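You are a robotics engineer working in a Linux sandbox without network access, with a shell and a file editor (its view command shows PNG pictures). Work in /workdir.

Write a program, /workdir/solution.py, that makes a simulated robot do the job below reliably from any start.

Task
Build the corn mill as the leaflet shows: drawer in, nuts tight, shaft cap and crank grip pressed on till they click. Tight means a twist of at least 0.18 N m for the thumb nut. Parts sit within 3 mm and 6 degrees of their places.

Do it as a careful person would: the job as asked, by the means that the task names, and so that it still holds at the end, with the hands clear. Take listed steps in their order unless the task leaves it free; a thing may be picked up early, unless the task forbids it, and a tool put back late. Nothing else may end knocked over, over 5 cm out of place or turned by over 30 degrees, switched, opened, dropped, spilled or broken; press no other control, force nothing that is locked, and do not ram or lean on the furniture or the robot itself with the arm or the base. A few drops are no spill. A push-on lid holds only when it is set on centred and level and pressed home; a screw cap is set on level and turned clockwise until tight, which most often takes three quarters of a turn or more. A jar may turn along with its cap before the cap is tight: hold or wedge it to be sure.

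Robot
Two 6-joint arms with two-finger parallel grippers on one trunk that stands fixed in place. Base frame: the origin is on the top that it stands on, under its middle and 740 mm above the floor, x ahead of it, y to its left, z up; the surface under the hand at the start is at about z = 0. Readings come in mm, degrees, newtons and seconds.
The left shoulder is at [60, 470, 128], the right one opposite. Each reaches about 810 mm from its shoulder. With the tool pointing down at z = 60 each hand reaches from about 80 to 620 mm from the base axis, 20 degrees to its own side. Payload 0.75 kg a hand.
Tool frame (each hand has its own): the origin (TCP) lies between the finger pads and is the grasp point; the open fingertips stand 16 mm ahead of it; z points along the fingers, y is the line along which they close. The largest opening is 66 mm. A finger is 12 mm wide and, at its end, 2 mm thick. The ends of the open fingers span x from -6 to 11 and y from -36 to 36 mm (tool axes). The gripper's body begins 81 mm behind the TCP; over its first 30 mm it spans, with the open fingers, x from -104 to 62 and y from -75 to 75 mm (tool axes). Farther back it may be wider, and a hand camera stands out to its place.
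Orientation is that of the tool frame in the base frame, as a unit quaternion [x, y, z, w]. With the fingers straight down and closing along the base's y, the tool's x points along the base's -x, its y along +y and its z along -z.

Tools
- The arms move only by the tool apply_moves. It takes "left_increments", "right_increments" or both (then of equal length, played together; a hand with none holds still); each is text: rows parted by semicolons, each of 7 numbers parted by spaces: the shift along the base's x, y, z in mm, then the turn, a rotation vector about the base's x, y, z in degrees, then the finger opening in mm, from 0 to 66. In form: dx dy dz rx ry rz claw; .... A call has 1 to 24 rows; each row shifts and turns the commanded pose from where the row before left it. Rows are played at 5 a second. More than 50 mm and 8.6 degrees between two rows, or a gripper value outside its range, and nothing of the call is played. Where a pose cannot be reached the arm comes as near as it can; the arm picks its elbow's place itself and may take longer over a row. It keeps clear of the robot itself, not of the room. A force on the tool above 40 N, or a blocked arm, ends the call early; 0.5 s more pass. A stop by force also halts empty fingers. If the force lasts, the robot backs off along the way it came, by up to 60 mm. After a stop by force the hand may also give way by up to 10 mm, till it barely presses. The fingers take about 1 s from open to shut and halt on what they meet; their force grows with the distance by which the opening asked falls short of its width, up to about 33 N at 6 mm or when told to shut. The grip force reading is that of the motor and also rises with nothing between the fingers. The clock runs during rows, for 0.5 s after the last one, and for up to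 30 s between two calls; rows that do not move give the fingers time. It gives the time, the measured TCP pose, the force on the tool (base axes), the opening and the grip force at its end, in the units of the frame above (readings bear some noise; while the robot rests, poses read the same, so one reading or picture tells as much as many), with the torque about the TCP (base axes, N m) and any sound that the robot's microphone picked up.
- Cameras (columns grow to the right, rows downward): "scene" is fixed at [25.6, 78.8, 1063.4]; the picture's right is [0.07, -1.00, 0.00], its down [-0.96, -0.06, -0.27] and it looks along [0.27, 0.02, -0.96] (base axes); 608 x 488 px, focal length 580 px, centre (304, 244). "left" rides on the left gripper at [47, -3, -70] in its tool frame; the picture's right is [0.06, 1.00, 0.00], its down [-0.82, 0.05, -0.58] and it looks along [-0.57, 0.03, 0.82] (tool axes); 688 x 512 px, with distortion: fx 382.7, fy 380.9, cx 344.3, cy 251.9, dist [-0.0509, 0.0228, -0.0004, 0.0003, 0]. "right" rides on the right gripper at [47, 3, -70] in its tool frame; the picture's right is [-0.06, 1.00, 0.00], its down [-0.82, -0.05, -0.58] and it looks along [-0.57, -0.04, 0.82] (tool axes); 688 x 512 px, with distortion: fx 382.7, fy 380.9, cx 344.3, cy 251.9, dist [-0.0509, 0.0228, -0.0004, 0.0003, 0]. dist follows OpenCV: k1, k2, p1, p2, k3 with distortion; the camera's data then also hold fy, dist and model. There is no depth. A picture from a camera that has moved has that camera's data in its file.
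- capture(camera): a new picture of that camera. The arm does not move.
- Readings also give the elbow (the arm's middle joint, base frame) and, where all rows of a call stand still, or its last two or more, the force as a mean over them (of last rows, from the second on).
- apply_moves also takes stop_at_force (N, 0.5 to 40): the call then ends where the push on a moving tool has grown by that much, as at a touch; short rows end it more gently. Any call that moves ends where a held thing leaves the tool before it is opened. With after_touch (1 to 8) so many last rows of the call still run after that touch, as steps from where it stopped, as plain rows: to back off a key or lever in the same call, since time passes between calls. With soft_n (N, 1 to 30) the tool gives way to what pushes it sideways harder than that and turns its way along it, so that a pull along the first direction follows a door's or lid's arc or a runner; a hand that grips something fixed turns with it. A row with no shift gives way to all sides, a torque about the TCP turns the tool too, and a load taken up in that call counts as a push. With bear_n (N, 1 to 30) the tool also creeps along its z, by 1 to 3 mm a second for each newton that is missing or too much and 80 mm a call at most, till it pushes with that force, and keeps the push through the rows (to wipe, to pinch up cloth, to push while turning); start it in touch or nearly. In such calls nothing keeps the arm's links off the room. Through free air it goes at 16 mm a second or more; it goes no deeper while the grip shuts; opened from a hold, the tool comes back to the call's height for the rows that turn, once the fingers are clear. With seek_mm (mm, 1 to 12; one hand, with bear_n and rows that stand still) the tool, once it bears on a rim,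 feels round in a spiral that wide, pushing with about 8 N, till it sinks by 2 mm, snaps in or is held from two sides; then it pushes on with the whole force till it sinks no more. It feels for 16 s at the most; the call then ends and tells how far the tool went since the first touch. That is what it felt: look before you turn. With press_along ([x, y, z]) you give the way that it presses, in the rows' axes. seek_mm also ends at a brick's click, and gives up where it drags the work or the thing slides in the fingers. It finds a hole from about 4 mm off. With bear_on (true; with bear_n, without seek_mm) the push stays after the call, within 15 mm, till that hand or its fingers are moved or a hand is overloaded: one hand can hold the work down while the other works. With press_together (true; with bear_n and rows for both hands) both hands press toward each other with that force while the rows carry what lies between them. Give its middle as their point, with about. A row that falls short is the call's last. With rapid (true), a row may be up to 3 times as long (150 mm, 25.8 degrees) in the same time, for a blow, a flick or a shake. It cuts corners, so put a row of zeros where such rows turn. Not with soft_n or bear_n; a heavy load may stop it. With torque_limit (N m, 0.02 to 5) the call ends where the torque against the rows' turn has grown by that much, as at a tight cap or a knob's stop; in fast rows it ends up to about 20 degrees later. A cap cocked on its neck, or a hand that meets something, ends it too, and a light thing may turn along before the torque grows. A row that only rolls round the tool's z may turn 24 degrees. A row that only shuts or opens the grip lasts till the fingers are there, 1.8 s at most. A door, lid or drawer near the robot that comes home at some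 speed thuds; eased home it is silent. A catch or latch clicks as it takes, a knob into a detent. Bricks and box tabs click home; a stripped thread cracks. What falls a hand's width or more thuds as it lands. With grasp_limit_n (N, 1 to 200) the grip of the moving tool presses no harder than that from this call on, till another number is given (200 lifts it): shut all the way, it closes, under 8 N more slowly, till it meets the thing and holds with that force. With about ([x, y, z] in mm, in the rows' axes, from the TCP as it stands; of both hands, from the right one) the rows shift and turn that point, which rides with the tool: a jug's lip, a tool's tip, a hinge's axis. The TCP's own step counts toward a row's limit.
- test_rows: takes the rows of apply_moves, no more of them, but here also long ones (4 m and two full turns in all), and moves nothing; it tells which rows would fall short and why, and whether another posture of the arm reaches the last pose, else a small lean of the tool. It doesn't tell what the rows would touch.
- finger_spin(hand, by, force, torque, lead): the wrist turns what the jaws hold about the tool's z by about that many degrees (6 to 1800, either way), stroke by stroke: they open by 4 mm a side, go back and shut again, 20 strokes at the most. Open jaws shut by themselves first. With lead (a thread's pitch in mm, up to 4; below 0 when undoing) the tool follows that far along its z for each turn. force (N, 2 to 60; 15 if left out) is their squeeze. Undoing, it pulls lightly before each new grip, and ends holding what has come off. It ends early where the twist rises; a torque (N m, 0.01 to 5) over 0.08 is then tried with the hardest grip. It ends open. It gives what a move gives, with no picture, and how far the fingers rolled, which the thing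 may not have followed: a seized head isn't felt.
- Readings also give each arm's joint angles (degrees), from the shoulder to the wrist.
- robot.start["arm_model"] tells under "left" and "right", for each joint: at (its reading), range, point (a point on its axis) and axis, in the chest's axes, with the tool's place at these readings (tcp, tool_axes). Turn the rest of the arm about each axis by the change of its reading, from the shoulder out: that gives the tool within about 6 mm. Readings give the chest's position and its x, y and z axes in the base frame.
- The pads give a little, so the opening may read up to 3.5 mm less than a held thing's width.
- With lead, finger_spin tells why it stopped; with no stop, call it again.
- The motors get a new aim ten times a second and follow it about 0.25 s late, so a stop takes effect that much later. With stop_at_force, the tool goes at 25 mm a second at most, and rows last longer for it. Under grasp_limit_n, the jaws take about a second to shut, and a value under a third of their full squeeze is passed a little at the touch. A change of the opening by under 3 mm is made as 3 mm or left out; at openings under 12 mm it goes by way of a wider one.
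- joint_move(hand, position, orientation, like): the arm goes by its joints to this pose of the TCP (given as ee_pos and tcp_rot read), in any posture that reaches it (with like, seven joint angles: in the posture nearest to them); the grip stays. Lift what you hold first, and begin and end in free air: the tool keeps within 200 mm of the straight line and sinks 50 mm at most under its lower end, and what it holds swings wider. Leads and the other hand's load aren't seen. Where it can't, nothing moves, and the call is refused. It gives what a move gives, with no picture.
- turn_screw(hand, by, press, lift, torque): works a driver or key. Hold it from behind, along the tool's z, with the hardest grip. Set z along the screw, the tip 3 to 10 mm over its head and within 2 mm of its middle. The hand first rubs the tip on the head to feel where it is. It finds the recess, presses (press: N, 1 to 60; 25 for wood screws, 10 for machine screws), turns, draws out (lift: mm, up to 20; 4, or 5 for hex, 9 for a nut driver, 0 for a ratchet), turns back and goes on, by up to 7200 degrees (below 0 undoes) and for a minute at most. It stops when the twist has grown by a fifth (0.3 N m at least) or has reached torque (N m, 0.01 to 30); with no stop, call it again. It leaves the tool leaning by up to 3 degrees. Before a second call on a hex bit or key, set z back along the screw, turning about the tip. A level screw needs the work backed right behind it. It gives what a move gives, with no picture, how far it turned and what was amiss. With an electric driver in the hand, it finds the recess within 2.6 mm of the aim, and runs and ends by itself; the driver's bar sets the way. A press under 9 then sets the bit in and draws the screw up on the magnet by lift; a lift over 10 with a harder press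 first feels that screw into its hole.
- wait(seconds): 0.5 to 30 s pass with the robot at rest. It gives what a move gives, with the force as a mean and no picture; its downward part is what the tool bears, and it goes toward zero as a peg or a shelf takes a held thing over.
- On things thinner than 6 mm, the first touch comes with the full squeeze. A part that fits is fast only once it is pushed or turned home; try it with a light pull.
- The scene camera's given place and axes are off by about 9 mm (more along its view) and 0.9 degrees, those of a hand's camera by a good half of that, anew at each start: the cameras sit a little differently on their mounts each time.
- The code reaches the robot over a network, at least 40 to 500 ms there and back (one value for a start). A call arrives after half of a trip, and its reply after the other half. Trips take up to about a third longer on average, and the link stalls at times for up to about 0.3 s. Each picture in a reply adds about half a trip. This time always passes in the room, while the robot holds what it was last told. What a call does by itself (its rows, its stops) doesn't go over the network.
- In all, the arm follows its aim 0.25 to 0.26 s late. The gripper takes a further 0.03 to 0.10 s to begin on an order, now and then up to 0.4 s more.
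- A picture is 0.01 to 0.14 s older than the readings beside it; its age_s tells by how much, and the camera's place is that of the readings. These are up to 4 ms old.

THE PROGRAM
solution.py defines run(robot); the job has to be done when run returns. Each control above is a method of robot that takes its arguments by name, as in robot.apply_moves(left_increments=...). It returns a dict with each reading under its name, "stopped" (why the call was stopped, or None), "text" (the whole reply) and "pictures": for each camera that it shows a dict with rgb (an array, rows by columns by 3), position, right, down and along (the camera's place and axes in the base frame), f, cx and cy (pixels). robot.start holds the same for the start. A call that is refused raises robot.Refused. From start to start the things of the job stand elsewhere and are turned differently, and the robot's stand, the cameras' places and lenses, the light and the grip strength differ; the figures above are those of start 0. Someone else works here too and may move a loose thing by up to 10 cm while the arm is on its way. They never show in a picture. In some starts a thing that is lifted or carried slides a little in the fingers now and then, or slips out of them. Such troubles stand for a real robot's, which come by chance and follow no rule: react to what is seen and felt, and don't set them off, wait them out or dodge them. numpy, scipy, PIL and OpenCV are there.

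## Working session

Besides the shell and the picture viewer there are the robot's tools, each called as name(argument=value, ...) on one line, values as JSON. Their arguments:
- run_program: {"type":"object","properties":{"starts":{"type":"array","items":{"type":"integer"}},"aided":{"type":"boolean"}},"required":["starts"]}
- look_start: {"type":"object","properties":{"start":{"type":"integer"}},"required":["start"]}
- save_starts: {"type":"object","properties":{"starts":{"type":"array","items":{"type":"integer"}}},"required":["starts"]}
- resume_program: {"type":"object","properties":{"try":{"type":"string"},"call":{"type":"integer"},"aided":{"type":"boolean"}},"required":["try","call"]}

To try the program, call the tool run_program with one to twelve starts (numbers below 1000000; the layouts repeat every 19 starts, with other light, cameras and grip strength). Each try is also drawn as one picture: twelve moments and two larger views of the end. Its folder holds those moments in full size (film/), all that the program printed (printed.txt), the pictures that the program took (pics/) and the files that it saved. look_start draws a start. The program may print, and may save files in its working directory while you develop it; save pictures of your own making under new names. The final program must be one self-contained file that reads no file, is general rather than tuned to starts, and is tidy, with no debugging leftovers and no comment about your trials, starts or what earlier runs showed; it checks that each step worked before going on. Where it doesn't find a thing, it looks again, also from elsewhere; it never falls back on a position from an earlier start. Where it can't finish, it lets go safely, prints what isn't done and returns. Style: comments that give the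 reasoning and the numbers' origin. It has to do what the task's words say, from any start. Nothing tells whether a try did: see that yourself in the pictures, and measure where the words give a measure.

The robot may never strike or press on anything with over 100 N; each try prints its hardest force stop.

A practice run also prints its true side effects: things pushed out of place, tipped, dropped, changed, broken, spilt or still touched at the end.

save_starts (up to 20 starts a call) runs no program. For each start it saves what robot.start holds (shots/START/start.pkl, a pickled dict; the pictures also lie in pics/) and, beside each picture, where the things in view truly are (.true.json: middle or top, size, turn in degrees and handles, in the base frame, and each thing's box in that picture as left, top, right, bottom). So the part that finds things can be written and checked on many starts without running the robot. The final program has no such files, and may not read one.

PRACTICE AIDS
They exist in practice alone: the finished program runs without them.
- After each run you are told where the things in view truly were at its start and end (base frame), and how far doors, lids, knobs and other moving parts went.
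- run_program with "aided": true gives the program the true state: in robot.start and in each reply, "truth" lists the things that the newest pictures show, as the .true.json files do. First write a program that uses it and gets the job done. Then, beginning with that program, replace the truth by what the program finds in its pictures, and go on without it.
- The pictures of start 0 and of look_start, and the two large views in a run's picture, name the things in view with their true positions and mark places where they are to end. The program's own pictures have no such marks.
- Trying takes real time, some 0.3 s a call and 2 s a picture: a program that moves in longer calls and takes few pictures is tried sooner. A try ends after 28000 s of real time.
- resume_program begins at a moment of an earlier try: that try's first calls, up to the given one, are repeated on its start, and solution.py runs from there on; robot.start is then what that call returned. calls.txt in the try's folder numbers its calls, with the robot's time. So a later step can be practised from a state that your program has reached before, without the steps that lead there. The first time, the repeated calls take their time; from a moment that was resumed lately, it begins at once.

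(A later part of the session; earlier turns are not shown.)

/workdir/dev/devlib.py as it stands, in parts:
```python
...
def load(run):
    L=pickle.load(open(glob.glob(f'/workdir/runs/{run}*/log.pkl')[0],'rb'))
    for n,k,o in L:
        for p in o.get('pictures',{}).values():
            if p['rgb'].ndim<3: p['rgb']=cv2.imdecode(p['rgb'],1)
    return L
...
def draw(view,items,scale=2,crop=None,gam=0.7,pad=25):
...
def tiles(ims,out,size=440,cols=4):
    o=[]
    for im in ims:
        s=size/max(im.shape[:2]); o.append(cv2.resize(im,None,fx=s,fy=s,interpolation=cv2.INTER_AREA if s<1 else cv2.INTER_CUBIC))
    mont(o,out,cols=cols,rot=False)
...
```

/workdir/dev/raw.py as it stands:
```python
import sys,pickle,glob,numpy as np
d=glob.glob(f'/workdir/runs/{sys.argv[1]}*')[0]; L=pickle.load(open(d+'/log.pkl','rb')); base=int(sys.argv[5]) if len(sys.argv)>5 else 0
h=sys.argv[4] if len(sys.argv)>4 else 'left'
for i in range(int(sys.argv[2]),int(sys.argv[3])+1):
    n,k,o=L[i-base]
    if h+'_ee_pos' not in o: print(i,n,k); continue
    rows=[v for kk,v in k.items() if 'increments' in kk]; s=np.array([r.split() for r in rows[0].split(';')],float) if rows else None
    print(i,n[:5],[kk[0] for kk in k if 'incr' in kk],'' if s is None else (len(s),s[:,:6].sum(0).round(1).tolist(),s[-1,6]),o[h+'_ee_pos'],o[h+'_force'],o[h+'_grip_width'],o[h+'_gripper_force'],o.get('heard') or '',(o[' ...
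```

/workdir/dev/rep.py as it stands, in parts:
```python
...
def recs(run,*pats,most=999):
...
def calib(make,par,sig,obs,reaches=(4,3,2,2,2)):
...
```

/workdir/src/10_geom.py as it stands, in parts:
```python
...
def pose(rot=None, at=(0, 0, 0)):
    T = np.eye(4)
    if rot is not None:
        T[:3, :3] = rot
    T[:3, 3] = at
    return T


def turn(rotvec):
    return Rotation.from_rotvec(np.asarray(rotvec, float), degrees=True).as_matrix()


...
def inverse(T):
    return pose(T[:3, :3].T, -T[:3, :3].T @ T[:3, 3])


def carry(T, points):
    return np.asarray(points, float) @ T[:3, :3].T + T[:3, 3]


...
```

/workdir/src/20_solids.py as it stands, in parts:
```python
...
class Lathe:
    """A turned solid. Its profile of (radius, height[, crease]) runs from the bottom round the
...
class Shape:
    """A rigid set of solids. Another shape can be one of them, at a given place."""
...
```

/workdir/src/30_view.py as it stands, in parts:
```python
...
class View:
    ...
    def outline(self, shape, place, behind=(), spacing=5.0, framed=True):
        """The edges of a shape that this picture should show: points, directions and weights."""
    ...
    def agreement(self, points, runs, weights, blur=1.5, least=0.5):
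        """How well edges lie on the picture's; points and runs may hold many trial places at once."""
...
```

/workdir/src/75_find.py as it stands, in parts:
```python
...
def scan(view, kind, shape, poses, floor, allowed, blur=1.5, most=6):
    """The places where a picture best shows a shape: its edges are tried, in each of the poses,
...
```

```bash
cd /workdir && python3 dev/raw.py 025_start37 769 787 | sed 's/np.float64//' | cut -c1-170; python3 dev/raw.py 025_start42 1 1 >/dev/null; grep -n " tight \| stroke " runs/025_start42/notes.txt | cut -c1-60 | sed -n '5,20p'
```

```text
769 apply ['l'] (2, [-0.6, 1.1, 9.8, -1.5, -0.6, 0.0], (34.0)) [183.6, 124.4, 187.9] [0.7, -2.6, -4.4] 33.8 0.1  
770 apply ['l'] (1, [0.0, 0.0, 0.0, 0.0, 0.0, 0.0], (0.0)) [179.2, 122.9, 188.2] [0.3, -6.5, 0.9] 23.9 32.6  
771 apply ['l'] (16, [0.0, 0.0, 0.0, 1.7, -22.8, -331.7], (0.0)) [175.7, 123.4, 188.6] [-5.7, 7.0, -11.6] 23.9 33.4  
772 apply ['l'] (2, [-7.8, -0.8, -4.4, 0.6, 1.4, -0.2], (0.0)) [175.7, 123.2, 188.6] [-0.6, -1.1, -0.4] 23.9 33.3  
773 apply ['l'] (1, [0.0, 0.0, 0.0, 0.0, 0.0, 0.0], (34.0)) [175.2, 122.8, 188.6] [-0.6, -0.6, -3.3] 33.8 0.1  
774 apply ['l'] (16, [0.0, 0.0, 0.0, 6.3, 19.3, 331.1], (34.0)) [175.7, 124.1, 191.7] [-3.4, 10.0, -5.0] 33.8 0.1  
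775 apply ['l'] (2, [8.9, 1.4, -5.6, 1.1, -0.8, -0.1], (34.0)) [178.7, 123.4, 186.2] [-6.1, 9.8, -3.7] 34.2 1.5  
776 apply ['l'] (2, [2.3, 0.7, 9.4, -1.7, -0.9, 0.1], (34.0)) [178.8, 123.3, 186.4] [-2.9, -1.9, -5.6] 34.6 1.7  
777 apply ['l'] (2, [2.3, 0.6, 0.3, -0.1, -0.1, 0.3], (34.0)) [179.0, 122.2, 187.3] [-1.7, -5.5, -5.1] 34.6 2.0  
778 apply ['l'] (1, [0.0, 0.0, 0.0, 0.0, 0.0, 0.0], (0.0)) [174.0, 120.7, 187.4] [-4.4, -7.6, -0.5] 22.8 32.8  
779 apply ['l'] (16, [0.0, 0.0, 0.0, 3.9, -23.1, -330.4], (0.0)) [172.8, 122.1, 188.5] [0.6, 0.9, 1.6] 19.8 33.3  stopped in row 15 (left hand): the torque grew by the am
780 wait []  [172.8, 122.2, 188.5] [0.6, -0.9, 0.6] 19.8 33.5  
781 apply ['l'] (2, [4.9, -1.3, -1.0, -2.4, -0.0, 1.1], (0.0)) [173.1, 122.5, 188.8] [-1.9, -2.8, 8.5] 19.4 33.3  
782 apply ['l'] (1, [0.0, 0.0, 0.0, 0.0, 0.0, 0.0], (34.0)) [178.7, 121.3, 188.7] [-0.9, 0.4, 1.3] 34.6 0.1  
783 apply ['l'] (2, [0.0, 0.0, 0.0, 0.4, 1.0, 16.1], (34.0)) [179.7, 121.1, 188.8] [0.3, 0.1, 2.0] 34.6 0.1  
784 apply ['l'] (2, [10.8, 1.9, -6.1, 0.9, -1.2, 1.5], (34.0)) [187.2, 122.0, 184.7] [-0.9, 2.1, 2.4] 34.6 0.1  
785 apply ['l'] (2, [-1.9, 1.2, 0.8, 0.9, 0.0, -0.8], (34.0)) [187.5, 123.6, 184.1] [-1.1, 4.6, -2.3] 34.6 0.0  
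786 apply ['l'] (2, [-2.0, 0.5, 1.1, 0.7, 0.0, -0.4], (34.0)) [185.6, 126.4, 183.3] [-3.7, 10.0, -5.3] 34.6 0.1  
787 apply ['l'] (1, [0.0, 0.0, 0.0, 0.0, 0.0, 0.0], (0.0)) [185.6, 126.3, 183.4] [-0.3, 4.1, -1.3] 0.0 22.7  
245:696 stroke 1658.80 None 23.90
246:702 stroke 1990.70 None 23.90
248:711 stroke 2260.50 stopped in row 14 (left hand): the to
249:719 tight -102.80 3.92 [-35.0 9.0 35.0]
250:720 tight -106.00 3.72 [-9.0 9.0 36.0]
251:721 tight -109.20 3.52 [15.0 -11.0 31.0]
252:722 tight -112.30 3.42 [8.0 13.0 28.0]
253:723 tight -116.60 2.12 [-39.0 -10.0 2.0]
254:724 tight -119.60 2.12 [17.0 -13.0 7.0]
255:725 tight -122.30 2.42 [29.0 -11.0 12.0]
256:726 tight -125.20 2.52 [23.0 -23.0 20.0]
272:781 stroke 330.20 None 23.90
273:789 stroke 661.20 None 23.90
274:797 stroke 991.80 None 23.90
275:804 stroke 1322.20 None 23.90
276:810 stroke 1653.30 None 23.90
```

```bash
cd /workdir && python3 dev/raw.py 025_start37 716 769 | sed 's/np.float64//;s/apply ..l..//' | awk '{print}' | grep -v "capt" | cut -c1-120 | grep "(16,\|(1[0-9],\|(1, \|([3-9]," | head -40; grep -n "^7[0-3][0-9]" runs/025_start37/notes.txt | cut -c1-130 | tail -8
```

```text
716  (4, [-0.3, 0.3, 25.7, 0.0, -0.0, 0.3], (0.0)) [117.4, 1.4, 40.9] [1.1, -0.8, -7.4] 23.9 33.3  
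717  (10, [-0.2, 6.1, 174.7, 0.3, -0.1, 0.7], (0.0)) [116.8, 1.1, 220.3] [-1.1, 4.9, -9.0] 23.9 32.6  
720  (3, [-0.9, 0.8, -19.9, 2.0, 1.5, -0.1], (0.0)) [182.7, 124.3, 206.2] [-0.1, -1.0, 5.1] 23.9 32.7  
728  (1, [0.0, 0.0, 0.0, 0.0, 0.0, 0.0], (34.0)) [183.1, 124.6, 194.4] [0.9, -1.6, 1.5] 33.8 0.0  
729  (5, [0.0, 0.0, 0.0, -0.6, 1.0, 77.9], (34.0)) [183.3, 127.6, 195.6] [-3.4, 9.9, -5.1] 33.8 0.1  
733  (1, [0.0, 0.0, 0.0, 0.0, 0.0, 0.0], (0.0)) [183.2, 123.3, 193.9] [2.3, -7.0, 0.2] 23.9 33.5  
734  (16, [0.0, 0.0, 0.0, -2.5, -15.4, -331.0], (0.0)) [183.2, 124.3, 193.3] [0.2, -0.5, -2.1] 23.9 33.6  
736  (1, [0.0, 0.0, 0.0, 0.0, 0.0, 0.0], (34.0)) [183.3, 124.3, 193.2] [1.1, -1.2, 1.9] 33.8 0.1  
737  (16, [0.0, 0.0, 0.0, 6.6, 11.3, 331.8], (34.0)) [183.9, 126.7, 191.2] [-2.0, 7.0, -3.1] 33.8 0.0  
741  (1, [0.0, 0.0, 0.0, 0.0, 0.0, 0.0], (0.0)) [183.1, 124.2, 192.3] [2.7, -6.2, 1.0] 24.3 32.9  
742  (16, [0.0, 0.0, 0.0, -2.8, -16.9, -332.2], (0.0)) [183.4, 124.4, 191.6] [1.0, -2.5, -0.1] 23.9 33.4  
744  (1, [0.0, 0.0, 0.0, 0.0, 0.0, 0.0], (34.0)) [183.4, 124.4, 191.6] [0.9, -1.1, 1.8] 33.8 0.0  
745  (16, [0.0, 0.0, 0.0, 6.6, 11.5, 331.7], (34.0)) [182.9, 126.3, 189.7] [-3.3, 8.9, -4.8] 33.8 0.0  
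747  (1, [0.0, 0.0, 0.0, 0.0, 0.0, 0.0], (0.0)) [182.7, 124.6, 189.6] [-0.1, -2.0, 0.5] 24.3 32.6  
748  (16, [0.0, 0.0, 0.0, -0.4, -17.4, -332.1], (0.0)) [183.2, 123.9, 189.6] [1.4, -2.8, -1.3] 23.9 32.7  
750  (1, [0.0, 0.0, 0.0, 0.0, 0.0, 0.0], (34.0)) [183.3, 123.9, 189.6] [0.5, -1.5, 1.0] 33.8 0.1  
751  (16, [0.0, 0.0, 0.0, 5.4, 12.0, 331.2], (34.0)) [183.0, 124.9, 187.8] [-3.6, 9.6, -5.7] 33.8 0.1  
755  (1, [0.0, 0.0, 0.0, 0.0, 0.0, 0.0], (0.0)) [182.4, 123.7, 190.0] [1.5, -5.4, -0.1] 24.3 33.1  
756  (16, [0.0, 0.0, 0.0, -1.1, -21.1, -331.5], (0.0)) [182.6, 124.8, 189.7] [-2.2, 7.4, -9.1] 23.9 33.2  
758  (1, [0.0, 0.0, 0.0, 0.0, 0.0, 0.0], (34.0)) [182.5, 124.8, 189.7] [0.5, -1.1, 1.4] 33.8 0.1  
759  (16, [0.0, 0.0, 0.0, 6.5, 16.0, 331.8], (34.0)) [182.5, 126.1, 190.3] [-2.3, 7.3, -4.8] 33.8 0.1  
762  (1, [0.0, 0.0, 0.0, 0.0, 0.0, 0.0], (0.0)) [181.4, 123.5, 189.4] [0.2, -1.5, -3.7] 23.9 33.4  
763  (16, [0.0, 0.0, 0.0, -1.5, -21.0, -331.9], (0.0)) [180.7, 124.9, 189.6] [-1.0, 0.2, -6.6] 23.9 32.9  
765  (1, [0.0, 0.0, 0.0, 0.0, 0.0, 0.0], (34.0)) [180.8, 124.9, 189.6] [0.6, -1.1, 0.1] 33.8 0.1  
766  (16, [0.0, 0.0, 0.0, 7.4, 17.4, 331.9], (34.0)) [181.2, 126.4, 192.1] [-2.4, 7.9, -4.6] 33.8 0.0  
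232:701 put 2.42 [-0.6 -2.1 14.6]
233:708 sight thumb nut 0.77 74 [2.5 0.0 -0.2 0.0 -0.0 0.0]
234:719 mill 0.95 174 [0.3 -0.1 -0.1 -0.0 -0.0 0.0]
235:719 held thumb nut 0.76 66 23.90 [0.2 0.0 0.3 0.1 0.5 -0.0]
236:720 over [-0.4 -0.1 -0.8 0.3 -0.5 -0.2]
237:725 gate 184.00 [0.0 0.0] 0.37 [0.0 -1.6 5.9]
238:726 seat -0.42 [-0.5 -2.0 4.7]
239:734 stroke 331.20 None 23.90
```

```bash
cd /workdir && python3 dev/raw.py 025_start42 710 729 | sed 's/np.float64//;s/apply ..l..//' | cut -c1-130; grep -h "TRUE thumb" runs/025_start42/notes.txt | tail -2; python3 - <<'E'
import pickle
L=pickle.load(open('/workdir/runs/025_start42/log.pkl','rb'))
T=[o for n,k,o in L if o.get('truth')][-1]['truth']
print([t for t in T if t['name']=='thumb nut'][0])
E
```

```text
710  (16, [0.0, 0.0, 0.0, 6.8, -4.7, -331.9], (0.0)) [71.4, 113.8, 184.3] [3.5, -6.3, 4.0] 21.4 25.2  stopped in row 14 (left hand
711 wait []  [71.5, 113.9, 184.3] [3.5, -6.8, 0.4] 21.4 25.3  
712  (2, [1.2, 2.9, 1.0, -1.7, -0.5, 0.4], (0.0)) [71.7, 114.1, 184.2] [3.2, -17.1, 3.5] 21.2 25.2  
713  (1, [0.0, 0.0, 0.0, 0.0, 0.0, 0.0], (34.0)) [71.8, 113.9, 184.2] [0.6, -2.3, 0.7] 33.8 0.1  
714  (2, [0.0, 0.0, 0.0, 0.0, -0.0, -0.5], (34.0)) [65.3, 117.0, 182.7] [-0.7, -12.3, 2.8] 33.8 0.1  
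715  (2, [-8.9, -0.5, -4.0, 1.5, 0.6, 1.0], (34.0)) [56.6, 120.0, 181.6] [0.5, 7.9, -4.5] 33.8 0.1  
716  (2, [5.9, -2.9, 1.3, 0.5, -0.4, -0.5], (34.0)) [59.7, 117.0, 182.7] [-0.4, 10.9, -5.1] 33.8 0.1  
717  (2, [2.0, -1.4, 0.7, 0.3, -0.0, -0.2], (34.0)) [62.4, 115.1, 183.2] [-0.6, 10.0, -4.7] 33.8 0.0  
718  (1, [0.0, 0.0, 0.0, 0.0, 0.0, 0.0], (0.0)) [62.6, 115.9, 183.4] [0.2, 11.0, 0.0] 24.2 25.1  
719  (3, [0.0, 0.0, 0.0, 0.1, -0.0, -3.0], (0.0)) [62.7, 115.9, 183.3] [-0.7, 9.5, 0.3] 24.2 25.0  
720  (3, [0.0, 0.0, 0.0, 0.1, -0.0, -3.0], (0.0)) [63.2, 115.6, 183.6] [-0.5, 7.9, 0.1] 24.4 24.7  
721  (3, [0.0, 0.0, 0.0, 0.1, -0.0, -3.0], (0.0)) [63.8, 115.6, 183.2] [-1.3, 5.8, 0.2] 24.6 25.1  
722  (3, [0.0, 0.0, 0.0, 0.1, -0.0, -3.0], (0.0)) [64.3, 115.4, 183.2] [0.3, 6.1, 0.7] 24.6 24.9  
723  (3, [0.0, 0.0, 0.0, 0.1, -0.0, -3.0], (0.0)) [64.9, 114.5, 183.3] [0.5, 7.5, 0.1] 24.4 25.3  
724  (3, [0.0, 0.0, 0.0, 0.1, -0.0, -3.0], (0.0)) [65.3, 114.0, 183.2] [0.6, 2.7, 0.8] 23.9 24.7  
725  (3, [0.0, 0.0, 0.0, 0.1, -0.0, -3.0], (0.0)) [65.7, 113.5, 183.6] [0.7, 0.1, -0.9] 23.7 24.8  
726  (3, [0.0, 0.0, 0.0, 0.1, -0.0, -3.0], (0.0)) [66.2, 113.1, 183.2] [0.5, -1.3, 1.1] 23.5 25.2  
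727  (2, [2.0, -0.9, 3.4, -0.9, 0.2, 1.3], (0.0)) [66.2, 113.1, 183.2] [-0.3, 2.0, -7.7] 23.5 25.0  
728  (1, [0.0, 0.0, 0.0, 0.0, 0.0, 0.0], (35.0)) [66.2, 113.1, 183.2] [-0.3, -2.8, 1.7] 34.5 0.2  
729  (4, [0.5, 1.5, 34.9, -0.7, -0.2, 0.2], (35.0)) [66.2, 113.1, 214.9] [-0.3, -0.3, -6.8] 34.5 0.0  
842 TRUE thumb nut [-57.5 -0.0 174.0] [166.0, 182.0] yaw -35.00 tilt 0
842 TRUE thumb nut [58.0 -0.1 174.0] [166.0, 182.0] yaw 169.00 tilt 0
{'name': 'thumb nut', 'centre': [174.0, 126.0, 174.0], 'size': [26.0, 25.0, 16.0], 'yaw': 150.0, 'tilt': 0, 'foot_top_z': [166.0, 182.0]}
```

```bash
cd /workdir && python3 - <<'E'
import pickle,glob,re,collections
L=pickle.load(open('/workdir/runs/025_start42/log.pkl','rb'))
for i in (710,712,713,714,715): 
    o=L[i][2]; print(i,o['left_joint angles'],o['time_s'],[l[:200] for l in o['text'].splitlines() if not re.match(r'(left|right|time|chest)',l)])
C=collections.Counter()
for d in glob.glob('/workdir/runs/025*/log.pkl'):
    for n,k,o in pickle.load(open(d,'rb')):
        for l in o.get('text','').splitlines():
            if not re.match(r'(left_|right_|time|chest)',l): C[re.sub(r'[-\d.]+','#',l)[:150]]+=1
for k,v in C.most_common(20): print(v,k)
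E
```

```text
710 [88.9, -0.5, 0.0, 99.0, -1.3, 80.7, -104.2] 1235.8 ['stopped in row 14 (left hand): the torque grew by the amount asked; the commanded pose is now the measured one']
712 [89.0, -1.4, 0.0, 100.2, -1.5, 79.1, -103.1] 1238.9 []
713 [89.0, -1.5, 0.0, 100.2, -1.7, 79.0, -103.3] 1241.0 []
714 [89.8, -1.8, 0.0, 100.9, -1.2, 79.0, -102.4] 1242.2 []
715 [91.0, -1.6, 0.0, 100.9, -0.8, 79.9, -100.3] 1243.5 []
4510 left joints allow a turn about the tool's z of: [#, #]
1456 right joints allow a turn about the tool's z of: [#, #]
1260 taken
9 stopped in row # (left hand): the torque grew by the amount asked; the commanded pose is now the measured one
8 heard: snap
2 stopped in row # (left hand): the held thing left the tool; the commanded pose is now the measured one
2 stopped in row # (right hand): the held thing left the tool; the commanded pose is now the measured one
```

```bash
cd /workdir && python3 - <<'E'
import pickle,glob,re,numpy as np
for d in sorted(glob.glob('/workdir/runs/02[345]*/log.pkl')):
    L=pickle.load(open(d,'rb'))
    for i,(n,k,o) in enumerate(L):
        if 'held thing left' in str(o.get('stopped')):
            h='left' if 'left hand' in o['stopped'] else 'right'
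            j=i
            while not (L[j][2].get(h+'_grip_width',0) and any('incr' in kk and v.split(';')[-1].split()[-1]!='0.000' for kk,v in L[j][1].items() if h in kk)): j-=1
            g=L[j+1][2]
            print(d.split('/')[-2],i,h,o['stopped'][:18],'w',g[h+'_grip_width'],'from',g[h+'_ee_pos'],'at',o[h+'_ee_pos'],'dt',round(o['time_s']-g['time_s'],1),'calls',i-j-1,[L[m][2].get('heard') for m in (i,i+1)])
E
grep -h "TROUBLE" runs/024*/notes.txt runs/025*/notes.txt | cut -d' ' -f3- | sort | uniq -c | sort -rn | cut -c1-120; grep -h " push \|drawer gap" runs/025*/notes.txt | cut -c1-60 | tr '\n' ';'
```

```text
024_start29 369 left stopped in row 6 ( w 7.8 from [278.1, -0.7, 121.9] at [261.1, 31.3, 247.4] dt 4.6 calls 2 [None, None]
024_start32 82 left stopped in row 6 ( w 7.7 from [399.1, 120.5, 108.2] at [263.1, 135.2, 116.3] dt 12.7 calls 6 [None, None]
024_start36 414 left stopped in row 12  w 5.0 from [265.2, 347.1, 63.8] at [151.5, 327.0, 181.2] dt 16.2 calls 6 ['thud', None]
025_start40 212 right stopped in row 4 ( w 8.1 from [472.4, -129.0, 123.1] at [473.2, -129.7, 146.9] dt 2.0 calls 1 [None, None]
025_start40 277 right stopped in row 5 ( w 47.5 from [472.4, -192.0, 51.3] at [471.5, -191.1, 73.3] dt 2.2 calls 1 [None, None]
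025_start42 210 left stopped in row 6 ( w 7.8 from [156.6, 24.8, 104.8] at [118.5, 135.7, 115.9] dt 15.1 calls 7 [None, None]
025_start43 106 left stopped in row 6 ( w 4.4 from [384.9, 449.4, 44.9] at [310.1, 387.1, 87.5] dt 4.6 calls 2 [None, None]
     17 the hopper is not seen between the fingers
     10 not found on the table: thumb nut
      9 not found on the table: drawer
      5 there is no free place for the mill
      5 the collar is no longer where it was
      4 the mill is not seen after sliding it
      4 the drawer is no longer where it was
      4 the drawer does not close
      3 not found on the table: burr shaft
      2 the thumb nut slipped out of the left hand
      2 the ring burr is no longer where it was
      1 the ring burr slipped out of the right hand
      1 the hopper slipped out of the left hand
      1 the hopper is no longer where it was
      1 the drawer slipped out of the left hand
      1 the drawer is not seen in its opening
      1 the crank is no longer where it was
      1 the crank grip sticks 9 mm above its seat
      1 the crank grip sticks 10 mm above its seat
      1 the burr shaft slipped out of the right hand
      1 the burr shaft slipped out of the left hand
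      1 the bridge sticks 11 mm above its seat
      1 not found on the table: hopper
185 push 5.98 [-7.2 15.7 5.4];189 drawer gap -0.18 0.56 47;159 push 6.35 [-3.6 14.2 4.5];163 drawer gap -0.28 0.48 41;133 push 4.69 [-6.5 3.2 0.5];137 drawer gap 6.79 0.44 47;143 push 4.39 [-7.6 9.2 8.3];146 drawer gap -1.45 0.47 39;121 push 2.90 [1.5 -15.7 -3.2];125 drawer gap -1.52 0.66 54;177 push 55.76 [-1.0 8.9 -0.3];180 drawer gap 36.72 0.67 110;191 push 5.79 [-6.0 24.8 8.0];195 drawer gap -0.60 0.53 45;154 push 4.59 [-9.0 15.9 5.1];158 drawer gap -0.25 0.61 51;136 push 4.31 [-8.5 7.8 0.5];140 drawer gap 5.78 0.48 50;146 push 5.35 [-9.9 10.9 0.5];149 drawer gap 5.45 0.39 41;
```

```bash
cd /workdir && cat > /tmp/t.py <<'E'
import sys; sys.path.insert(0,'/workdir/dev')
from rep import *
R=recs('025','drawer gap'); M=recs('025','mill'); ims=[]
for r in R:
    m=[x for x in M if x['run']==r['run'] and x['n']==r['n']][0]; v=m['view']; B=m['found'][0]; home=B@DRAWER_SEAT
    sc=[]
    for y in np.arange(-2,9,1.):
        p,t,w=v.outline(DRAWER.shape,home@pose(at=(0,-y,0)),[BODY.at(B)],2.0); T=home@pose(at=(0,-y,0))
        sc.append(v.agreement(carry(T,p),t@T[:3,:3].T,w,0.7))
    print(r['run'][-2:],round(r['args'][0],1),np.round(np.array(sc)*100).astype(int),np.round(carry(inverse(B),v.eye)))
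    if r['run'][-2:] in('44','38'): ims.append(draw(v,[(DRAWER.shape,home,(0,255,0),[BODY.at(B)])],2,'auto',.7,20)[::-1,::-1].copy())
tiles(ims[:2],'/tmp/a.png',500,2)
E
python3 /tmp/t.py
```

```text
37 -0.2 [52 53 53 49 44 36 33 36 37 32 25] [  -0. -208.  204.]
38 -0.3 [55 49 46 41 37 30 27 31 33 32 26] [   3. -206.  201.]
40 6.8 [67 62 53 42 42 38 36 36 36 29 20] [   0. -211.  204.]
40 -1.5 [72 66 56 42 42 39 38 39 37 27 19] [   3. -211.  203.]
41 -1.5 [78 74 63 53 50 43 36 38 41 37 28] [   5. -213.  207.]
42 36.7 [25 21 20 15 17 11  8  5  2 -1  0] [   1. -211.  200.]
42 -0.6 [68 60 51 40 38 36 35 39 42 37 29] [  -0. -207.  204.]
43 -0.2 [67 62 56 49 45 43 40 39 39 35 27] [  12. -216.  207.]
44 5.8 [72 65 57 51 49 46 42 42 43 36 23] [   2. -212.  204.]
44 5.4 [73 66 56 48 47 45 43 43 43 35 23] [   2. -211.  205.]
```

View /tmp/a.png

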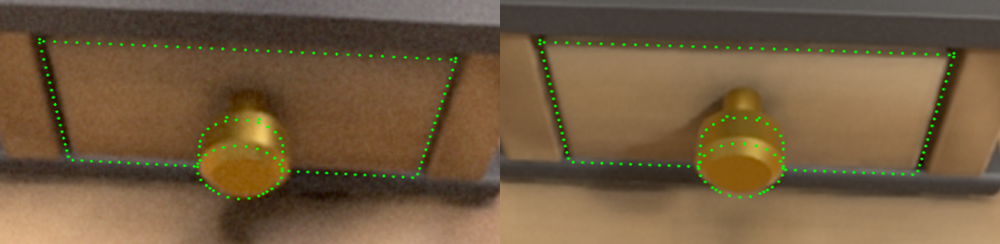

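```bash
cd /workdir && cat > /tmp/t.py <<'E'
import sys; sys.path.insert(0,'/workdir/dev')
from rep import *
from parts2 import M as MM
R=recs('025','drawer gap'); M=recs('025','mill'); obs=[]
for r in R:
    if r['args'][0]>20: continue
    m=[x for x in M if x['run']==r['run'] and x['n']==r['n']][0]; B=m['found'][0]
    obs.append(dict(view=m['view'],guess=B@DRAWER_SEAT,doubt=[.4,.4,.3,.2,.2,.4],behind=[BODY.at(B)]))
S=[dict(view=r['view'],guess=r['found'][0],doubt=[4,4,.7,.4,.4,3]) for r in recs('025','sight drawer') if r['args'][0]>.4]
mk=lambda p:Shape([box(-51,51,-p['f'],70.5,p['lo'],p['hi'],bevel=1.2,crease=.2,foot=.6),Lathe([(p['ks'],0),(p['ks'],p['k1'],-1),(p['kr'],p['k2']),(p['kr'],p['k3'],.3),(p['kr']-2.7,p['k4']),(0,p['k4'])],pose(turn([90,0,0]),(0,-p['f'],p['kz'])))])
par=dict(f=48,lo=0,hi=49,ks=4.3,k1=9,kr=10.7,k2=11,k3=19.3,k4=22,kz=26.5)
calib(mk,par,{k:1.5 for k in ['f','lo','hi','kr','k2','k3','k4','kz']},[dict(o) for o in obs])
calib(mk,par,{k:1.5 for k in ['f','lo','hi','kr','k2','k3','k4','kz']},obs+S)
E
python3 /tmp/t.py; python3 dev/parts2.py 025 pillar bridge collar thumb_nut crank crank_grip shaft_cap
```

```text
9 share 0.64 f=46.37(0.35) lo=-2.07(0.48) hi=47.11(0.42) kr=11.18(0.14) k2=11.00(0.76) k3=20.07(0.71) k4=22.76(0.71) kz=25.79(0.92)
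17 share 0.54 f=47.10(0.28) lo=-1.26(0.39) hi=48.41(0.22) kr=10.87(0.13) k2=10.54(0.33) k3=19.69(0.31) k4=22.72(0.13) kz=26.29(0.28)
pillar 36 share 0.71 r=7.91(0.02) b=5.22(0.04)
bridge 21 share 0.94 w=11.95(0.02) y=58.15(0.06) b=4.82(0.03) c=5.69(0.03)
collar 17 share 0.52 r=16.65(0.05) b=5.39(0.03)
thumb nut 32 share 0.62 r=12.34(0.03) b=4.05(0.04)
crank 20 share 0.55 r=10.95(0.12) h=15.82(0.40) x=4.70(0.04) e=80.90(1.14) w=6.86(0.06) t=7.47(0.77) pr=3.96(0.10) l=80.34(1.06)
crank grip 19 share 0.73 s=11.03(0.14) z2=21.54(0.40) r=15.08(0.07) z3=31.62(0.36) t=9.00(1.50)
shaft cap 11 share 0.97 r=9.02(0.08) z=13.24(0.33) t=5.00(1.50)
```

```bash
cd /workdir && grep -B5 -m1 "bridge sticks" runs/025_start37/notes.txt | cut -c1-100; grep -A200 "STEP 15" runs/025_start38/notes.txt | grep "held\|gate\|seat\|press \|TROUB" | cut -c1-90 | tail -24;  grep -v "pull\|detect\|gold" runs/025_start39/notes.txt | grep "stand\|turned\|TROUB\|tray" | head -14 | cut -c1-100
```

```text
608 mill 1.00 43 [-0.0 0.1 0.0 -0.0 0.0 -0.0]
608 held bridge 0.95 233 23.90 [0.1 0.0 0.2 -0.1 -0.2 0.0]
615 over [0.2 0.0 0.8 -0.0 -0.2 -0.0]
622 gate 184.00 [0.0 0.0] -0.55 [0.5 -0.5 3.2]
626 seat 11.41 [1.8 -0.6 17.3]
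626 TROUBLE the bridge sticks 11 mm above its seat
993 ## STEP 15 press the crank grip on
1005 held crank grip 0.96 72 28.40 [0.1 -0.0 0.0 -0.0 -0.1 -0.0]
1027 held crank grip 0.83 65 28.40 [-0.1 0.1 -0.1 -0.0 -0.1 -0.0]
1041 gate 209 [0.0 0.0] 3.84 [-1.4 -3.7 17.7]
1044 seat 9.41 [-1.2 -5.1 18.8]
1044 TROUBLE the crank grip sticks 9 mm above its seat
1048 held crank grip 0.94 74 28.40 [-0.0 0.2 0.0 -0.2 -0.0 -0.0]
1072 held crank grip 0.85 71 28.40 [0.5 0.2 0.0 -0.0 -0.1 0.0]
1086 gate 209 [0.0 0.0] 3.74 [-1.2 -4.4 18.3]
1089 seat 9.86 [-0.5 -3.9 18.2]
1089 TROUBLE the crank grip sticks 10 mm above its seat
1093 held crank grip 0.95 79 28.40 [-0.1 0.1 0.0 -0.0 -0.2 0.0]
1114 held crank grip 0.88 69 28.40 [0.1 -0.0 0.0 0.1 -0.1 0.0]
1128 gate 209 [0.0 0.0] 3.49 [-1.5 -5.5 18.1]
1132 seat -0.76 [-0.2 -0.6 4.7]
1133 press 3 [-0.5 -1.6 -0.4] [-0.1 -3.3 7.9] None
1134 press 6 [-0.6 -2.4 -1.6] [-1.2 -4.7 12.1] None
1135 press 9 [-1.0 -2.7 -2.9] [-0.7 -6.8 15.5] None
1136 press 12 [-1.1 -2.9 -3.8] [-2.4 -5.5 18.0] None
1137 press 15 [-2.1 -2.9 -4.9] [-1.1 -5.1 19.0] snap
1142 == STATE 15 press the crank grip on 1142 t 1930.90
28 tray -1.00 1.04 [384.0 -232.0 0.0]
34 tray -1.00 0.99 [380.0 -232.0 0.0]
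39 tray 1.00 0.74 [372.0 292.0 0.0]
45 tray 1.00 0.69 [372.0 288.0 0.0]
91 stand [385.2 30.1] [161.2 78.1] [105.2 158.1]
117 turned -15.00
117 stand [248.3 47.1] [128.3 111.1] [128.3 175.1]
142 turned -15.00
142 stand [123.6 99.6] [163.6 107.6]
161 turned 10.00
161 stand [159.4 105.5] [135.4 105.5] [127.4 169.5]
182 turned 0.00
182 stand [138.0 104.0] [130.0 112.0] [130.0 176.0]
198 turned -5.00
```

```bash
cd /workdir && grep -v "pull\|detect\|gold" runs/025_start39/notes.txt | grep "stand\|turned\|TROUB" | sed -n '11,22p' | cut -c1-100; grep -h " gate " runs/025*/notes.txt | awk '{print $3, $6}' | sed 's/\.00//' | awk '$2>1.0' | tr '\n' ';'; ls runs/025_start39/film | tail -3; python3 - <<'E'
import cv2,glob
f=sorted(glob.glob('/workdir/runs/025_start39/film/*')); a=[cv2.imread(f[i]) for i in (0,-1)]
import numpy as np
cv2.imwrite('/tmp/a.png',cv2.resize(np.hstack(a),None,fx=900/(2*a[0].shape[1]),fy=900/(2*a[0].shape[1]),interpolation=cv2.INTER_AREA))
E
```

```text
198 stand [131.6 111.3] [123.6 127.3]
214 turned -5.00
214 stand [123.6 127.1] [131.6 111.1] [139.6 111.1]
231 turned 0.00
231 stand [126.6 114.6] [134.6 114.6]
249 turned -5.00
258 TROUBLE the drawer is no longer where it was
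262 stand [127.7 117.6] [159.7 109.6]
284 turned -10.00
284 stand [153.9 110.4] [185.9 110.4]
303 turned 10.00
303 TROUBLE there is no free place for the mill
104 6.19;104 7.16;184 6.41;209 3.84;209 3.74;209 3.49;116 6.95;184 7.21;116 7.65;116 7.87;116 7.89;216 9.01;216 8.63;216 9.08;209 4.89;09_417s.png
10_523s.png
11_641s.png
```

View /tmp/a.png

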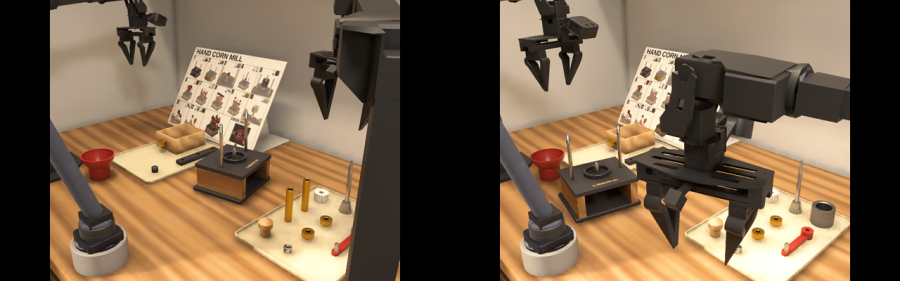

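```bash
cd /workdir
python3 - <<'E'
import re,glob,collections
D=collections.defaultdict(list)
for f in sorted(glob.glob('/workdir/runs/025*/notes.txt')):
    for l in open(f):
        if 'STATE 0' in l: break
        m=re.match(r'\d+ detect (.*?) \[(.*?)\] (.*)',l)
        if m and m[2]:
            v=sorted(map(float,m[2].split()))[::-1]; D[m[1]].append(f'{v[0]:.0f}/{v[1] if len(v)>1 else -99:.0f}')
for k,v in D.items(): print(k,' '.join(v))
E
grep -h " sight " runs/025*/notes.txt | sed 's/^[0-9]* sight //;s/ \[.*//' | awk '{n=$0; sub(/ [0-9.]+ [0-9]+$/,"",n); a[n]=a[n]" "substr($(NF-1),3)} END{for(k in a) print k":"a[k]}' | cut -c1-110
```

```text
drawer -6/-6 5/-4 -5/-6 4/-4 2/-2 2/-2 4/-4 -6/-12 4/-5 2/-2 2/-1 4/-4 -5/-7 5/-5 -3/-5 5/-6 -12/-12 4/-3 4/-1 -9/-11 10/-2 -5/-5 5/-5
bridge -8/-8 14/3 -5/-6 10/10 -5/-6 11/8 -7/-7 12/11 -7/-7 12/12 -5/-6 14/10 -6/-6 12/10 -7/-8 13/7
crank 8/-0 7/-5 8/-0 8/-3 6/-0 7/-0 6/-2 8/-8
ring burr 6/-6 6/-5 7/-6 4/-5 -5/-5 -3/-4 -2/-2 -2/-4 -3/-4 -1/-1 4/-1 6/-4 6/-5 7/-4 8/-4
burr shaft 7/-8 7/-8 11/-3 6/-7 7/-8 8/-4 7/-6 6/-6
pillar 11/9 9/-4 12/9 9/-2 12/9 9/-2 8/6 6/-2 13/8 8/-1 11/5 5/-3 12/8 8/-1 11/7 7/-2
thumb nut 5/3 3/-99 8/-5 3/0 3/0 -3/-5 -3/-5 0/-2 0/-2 6/-99 4/-99 7/0 0/-12 -6/-8 -0/-4 0/-4 2/0 -3/-99 2/-99 1/-99 6/-3 7/6 7/-99 7/5 5/-99 7/1 1/-99 -4/-6 -6/-99 4/-3 6/1 1/-99 8/-7 2/1 2/1 8/3 3/-5 3/-3
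crank grip 8/-7 7/-2 6/-7 7/-4 8/-3 8/-2 8/-5 9/-2
collar 7/-1 7/-3 9/-5 8/-1 8/-2 9/-4 8/-2 7/-2
shaft cap -8/-99 10/0 -9/-9 10/1 9/-1 -2/-3 12/-0 -4/-7 13/0 -14/-99 10/-1 -5/-7 12/1 0/-7 9/0
spring 10/-2 7/0 9/-2 7/-0 8/-1 7/-2 9/0 8/-2
hopper 8/-6 10/-9 3/-99 6/-99 6/-5 7/-7 3/-99 7/-99 6/-3 8/-9
shaft cap: 99 91 00 00
ring burr: 42 65 60 69 63 66 67 67 65 55 63 63 66
burr shaft: 77 90 79 63 69 70 86 73 77 76 73 76 87
pillar: 62 86 75 85 68 71 77 73 57 81 53 78 77 88 74 92 53 55 75 92 58 92 85 92
hopper: 84 89 69 77 82 75
crank grip: 75 64 73 69 79 65 83 64 87 79
thumb nut: 64 77 70 73 68 80 68 76 73 74 69 75 71 76 72 82 73 79 73 76
crank: 62 53 63 41 04 60 52 61 48
bridge: 99 00 99 99 00 00 00
drawer: 55 53 27 60 65 65 49 50 60
spring: 74 79 83 70 62 79 80 83 64 86 88 81
collar: 63 85 36 38 37 33 38 46 94 73 78 55 89
```

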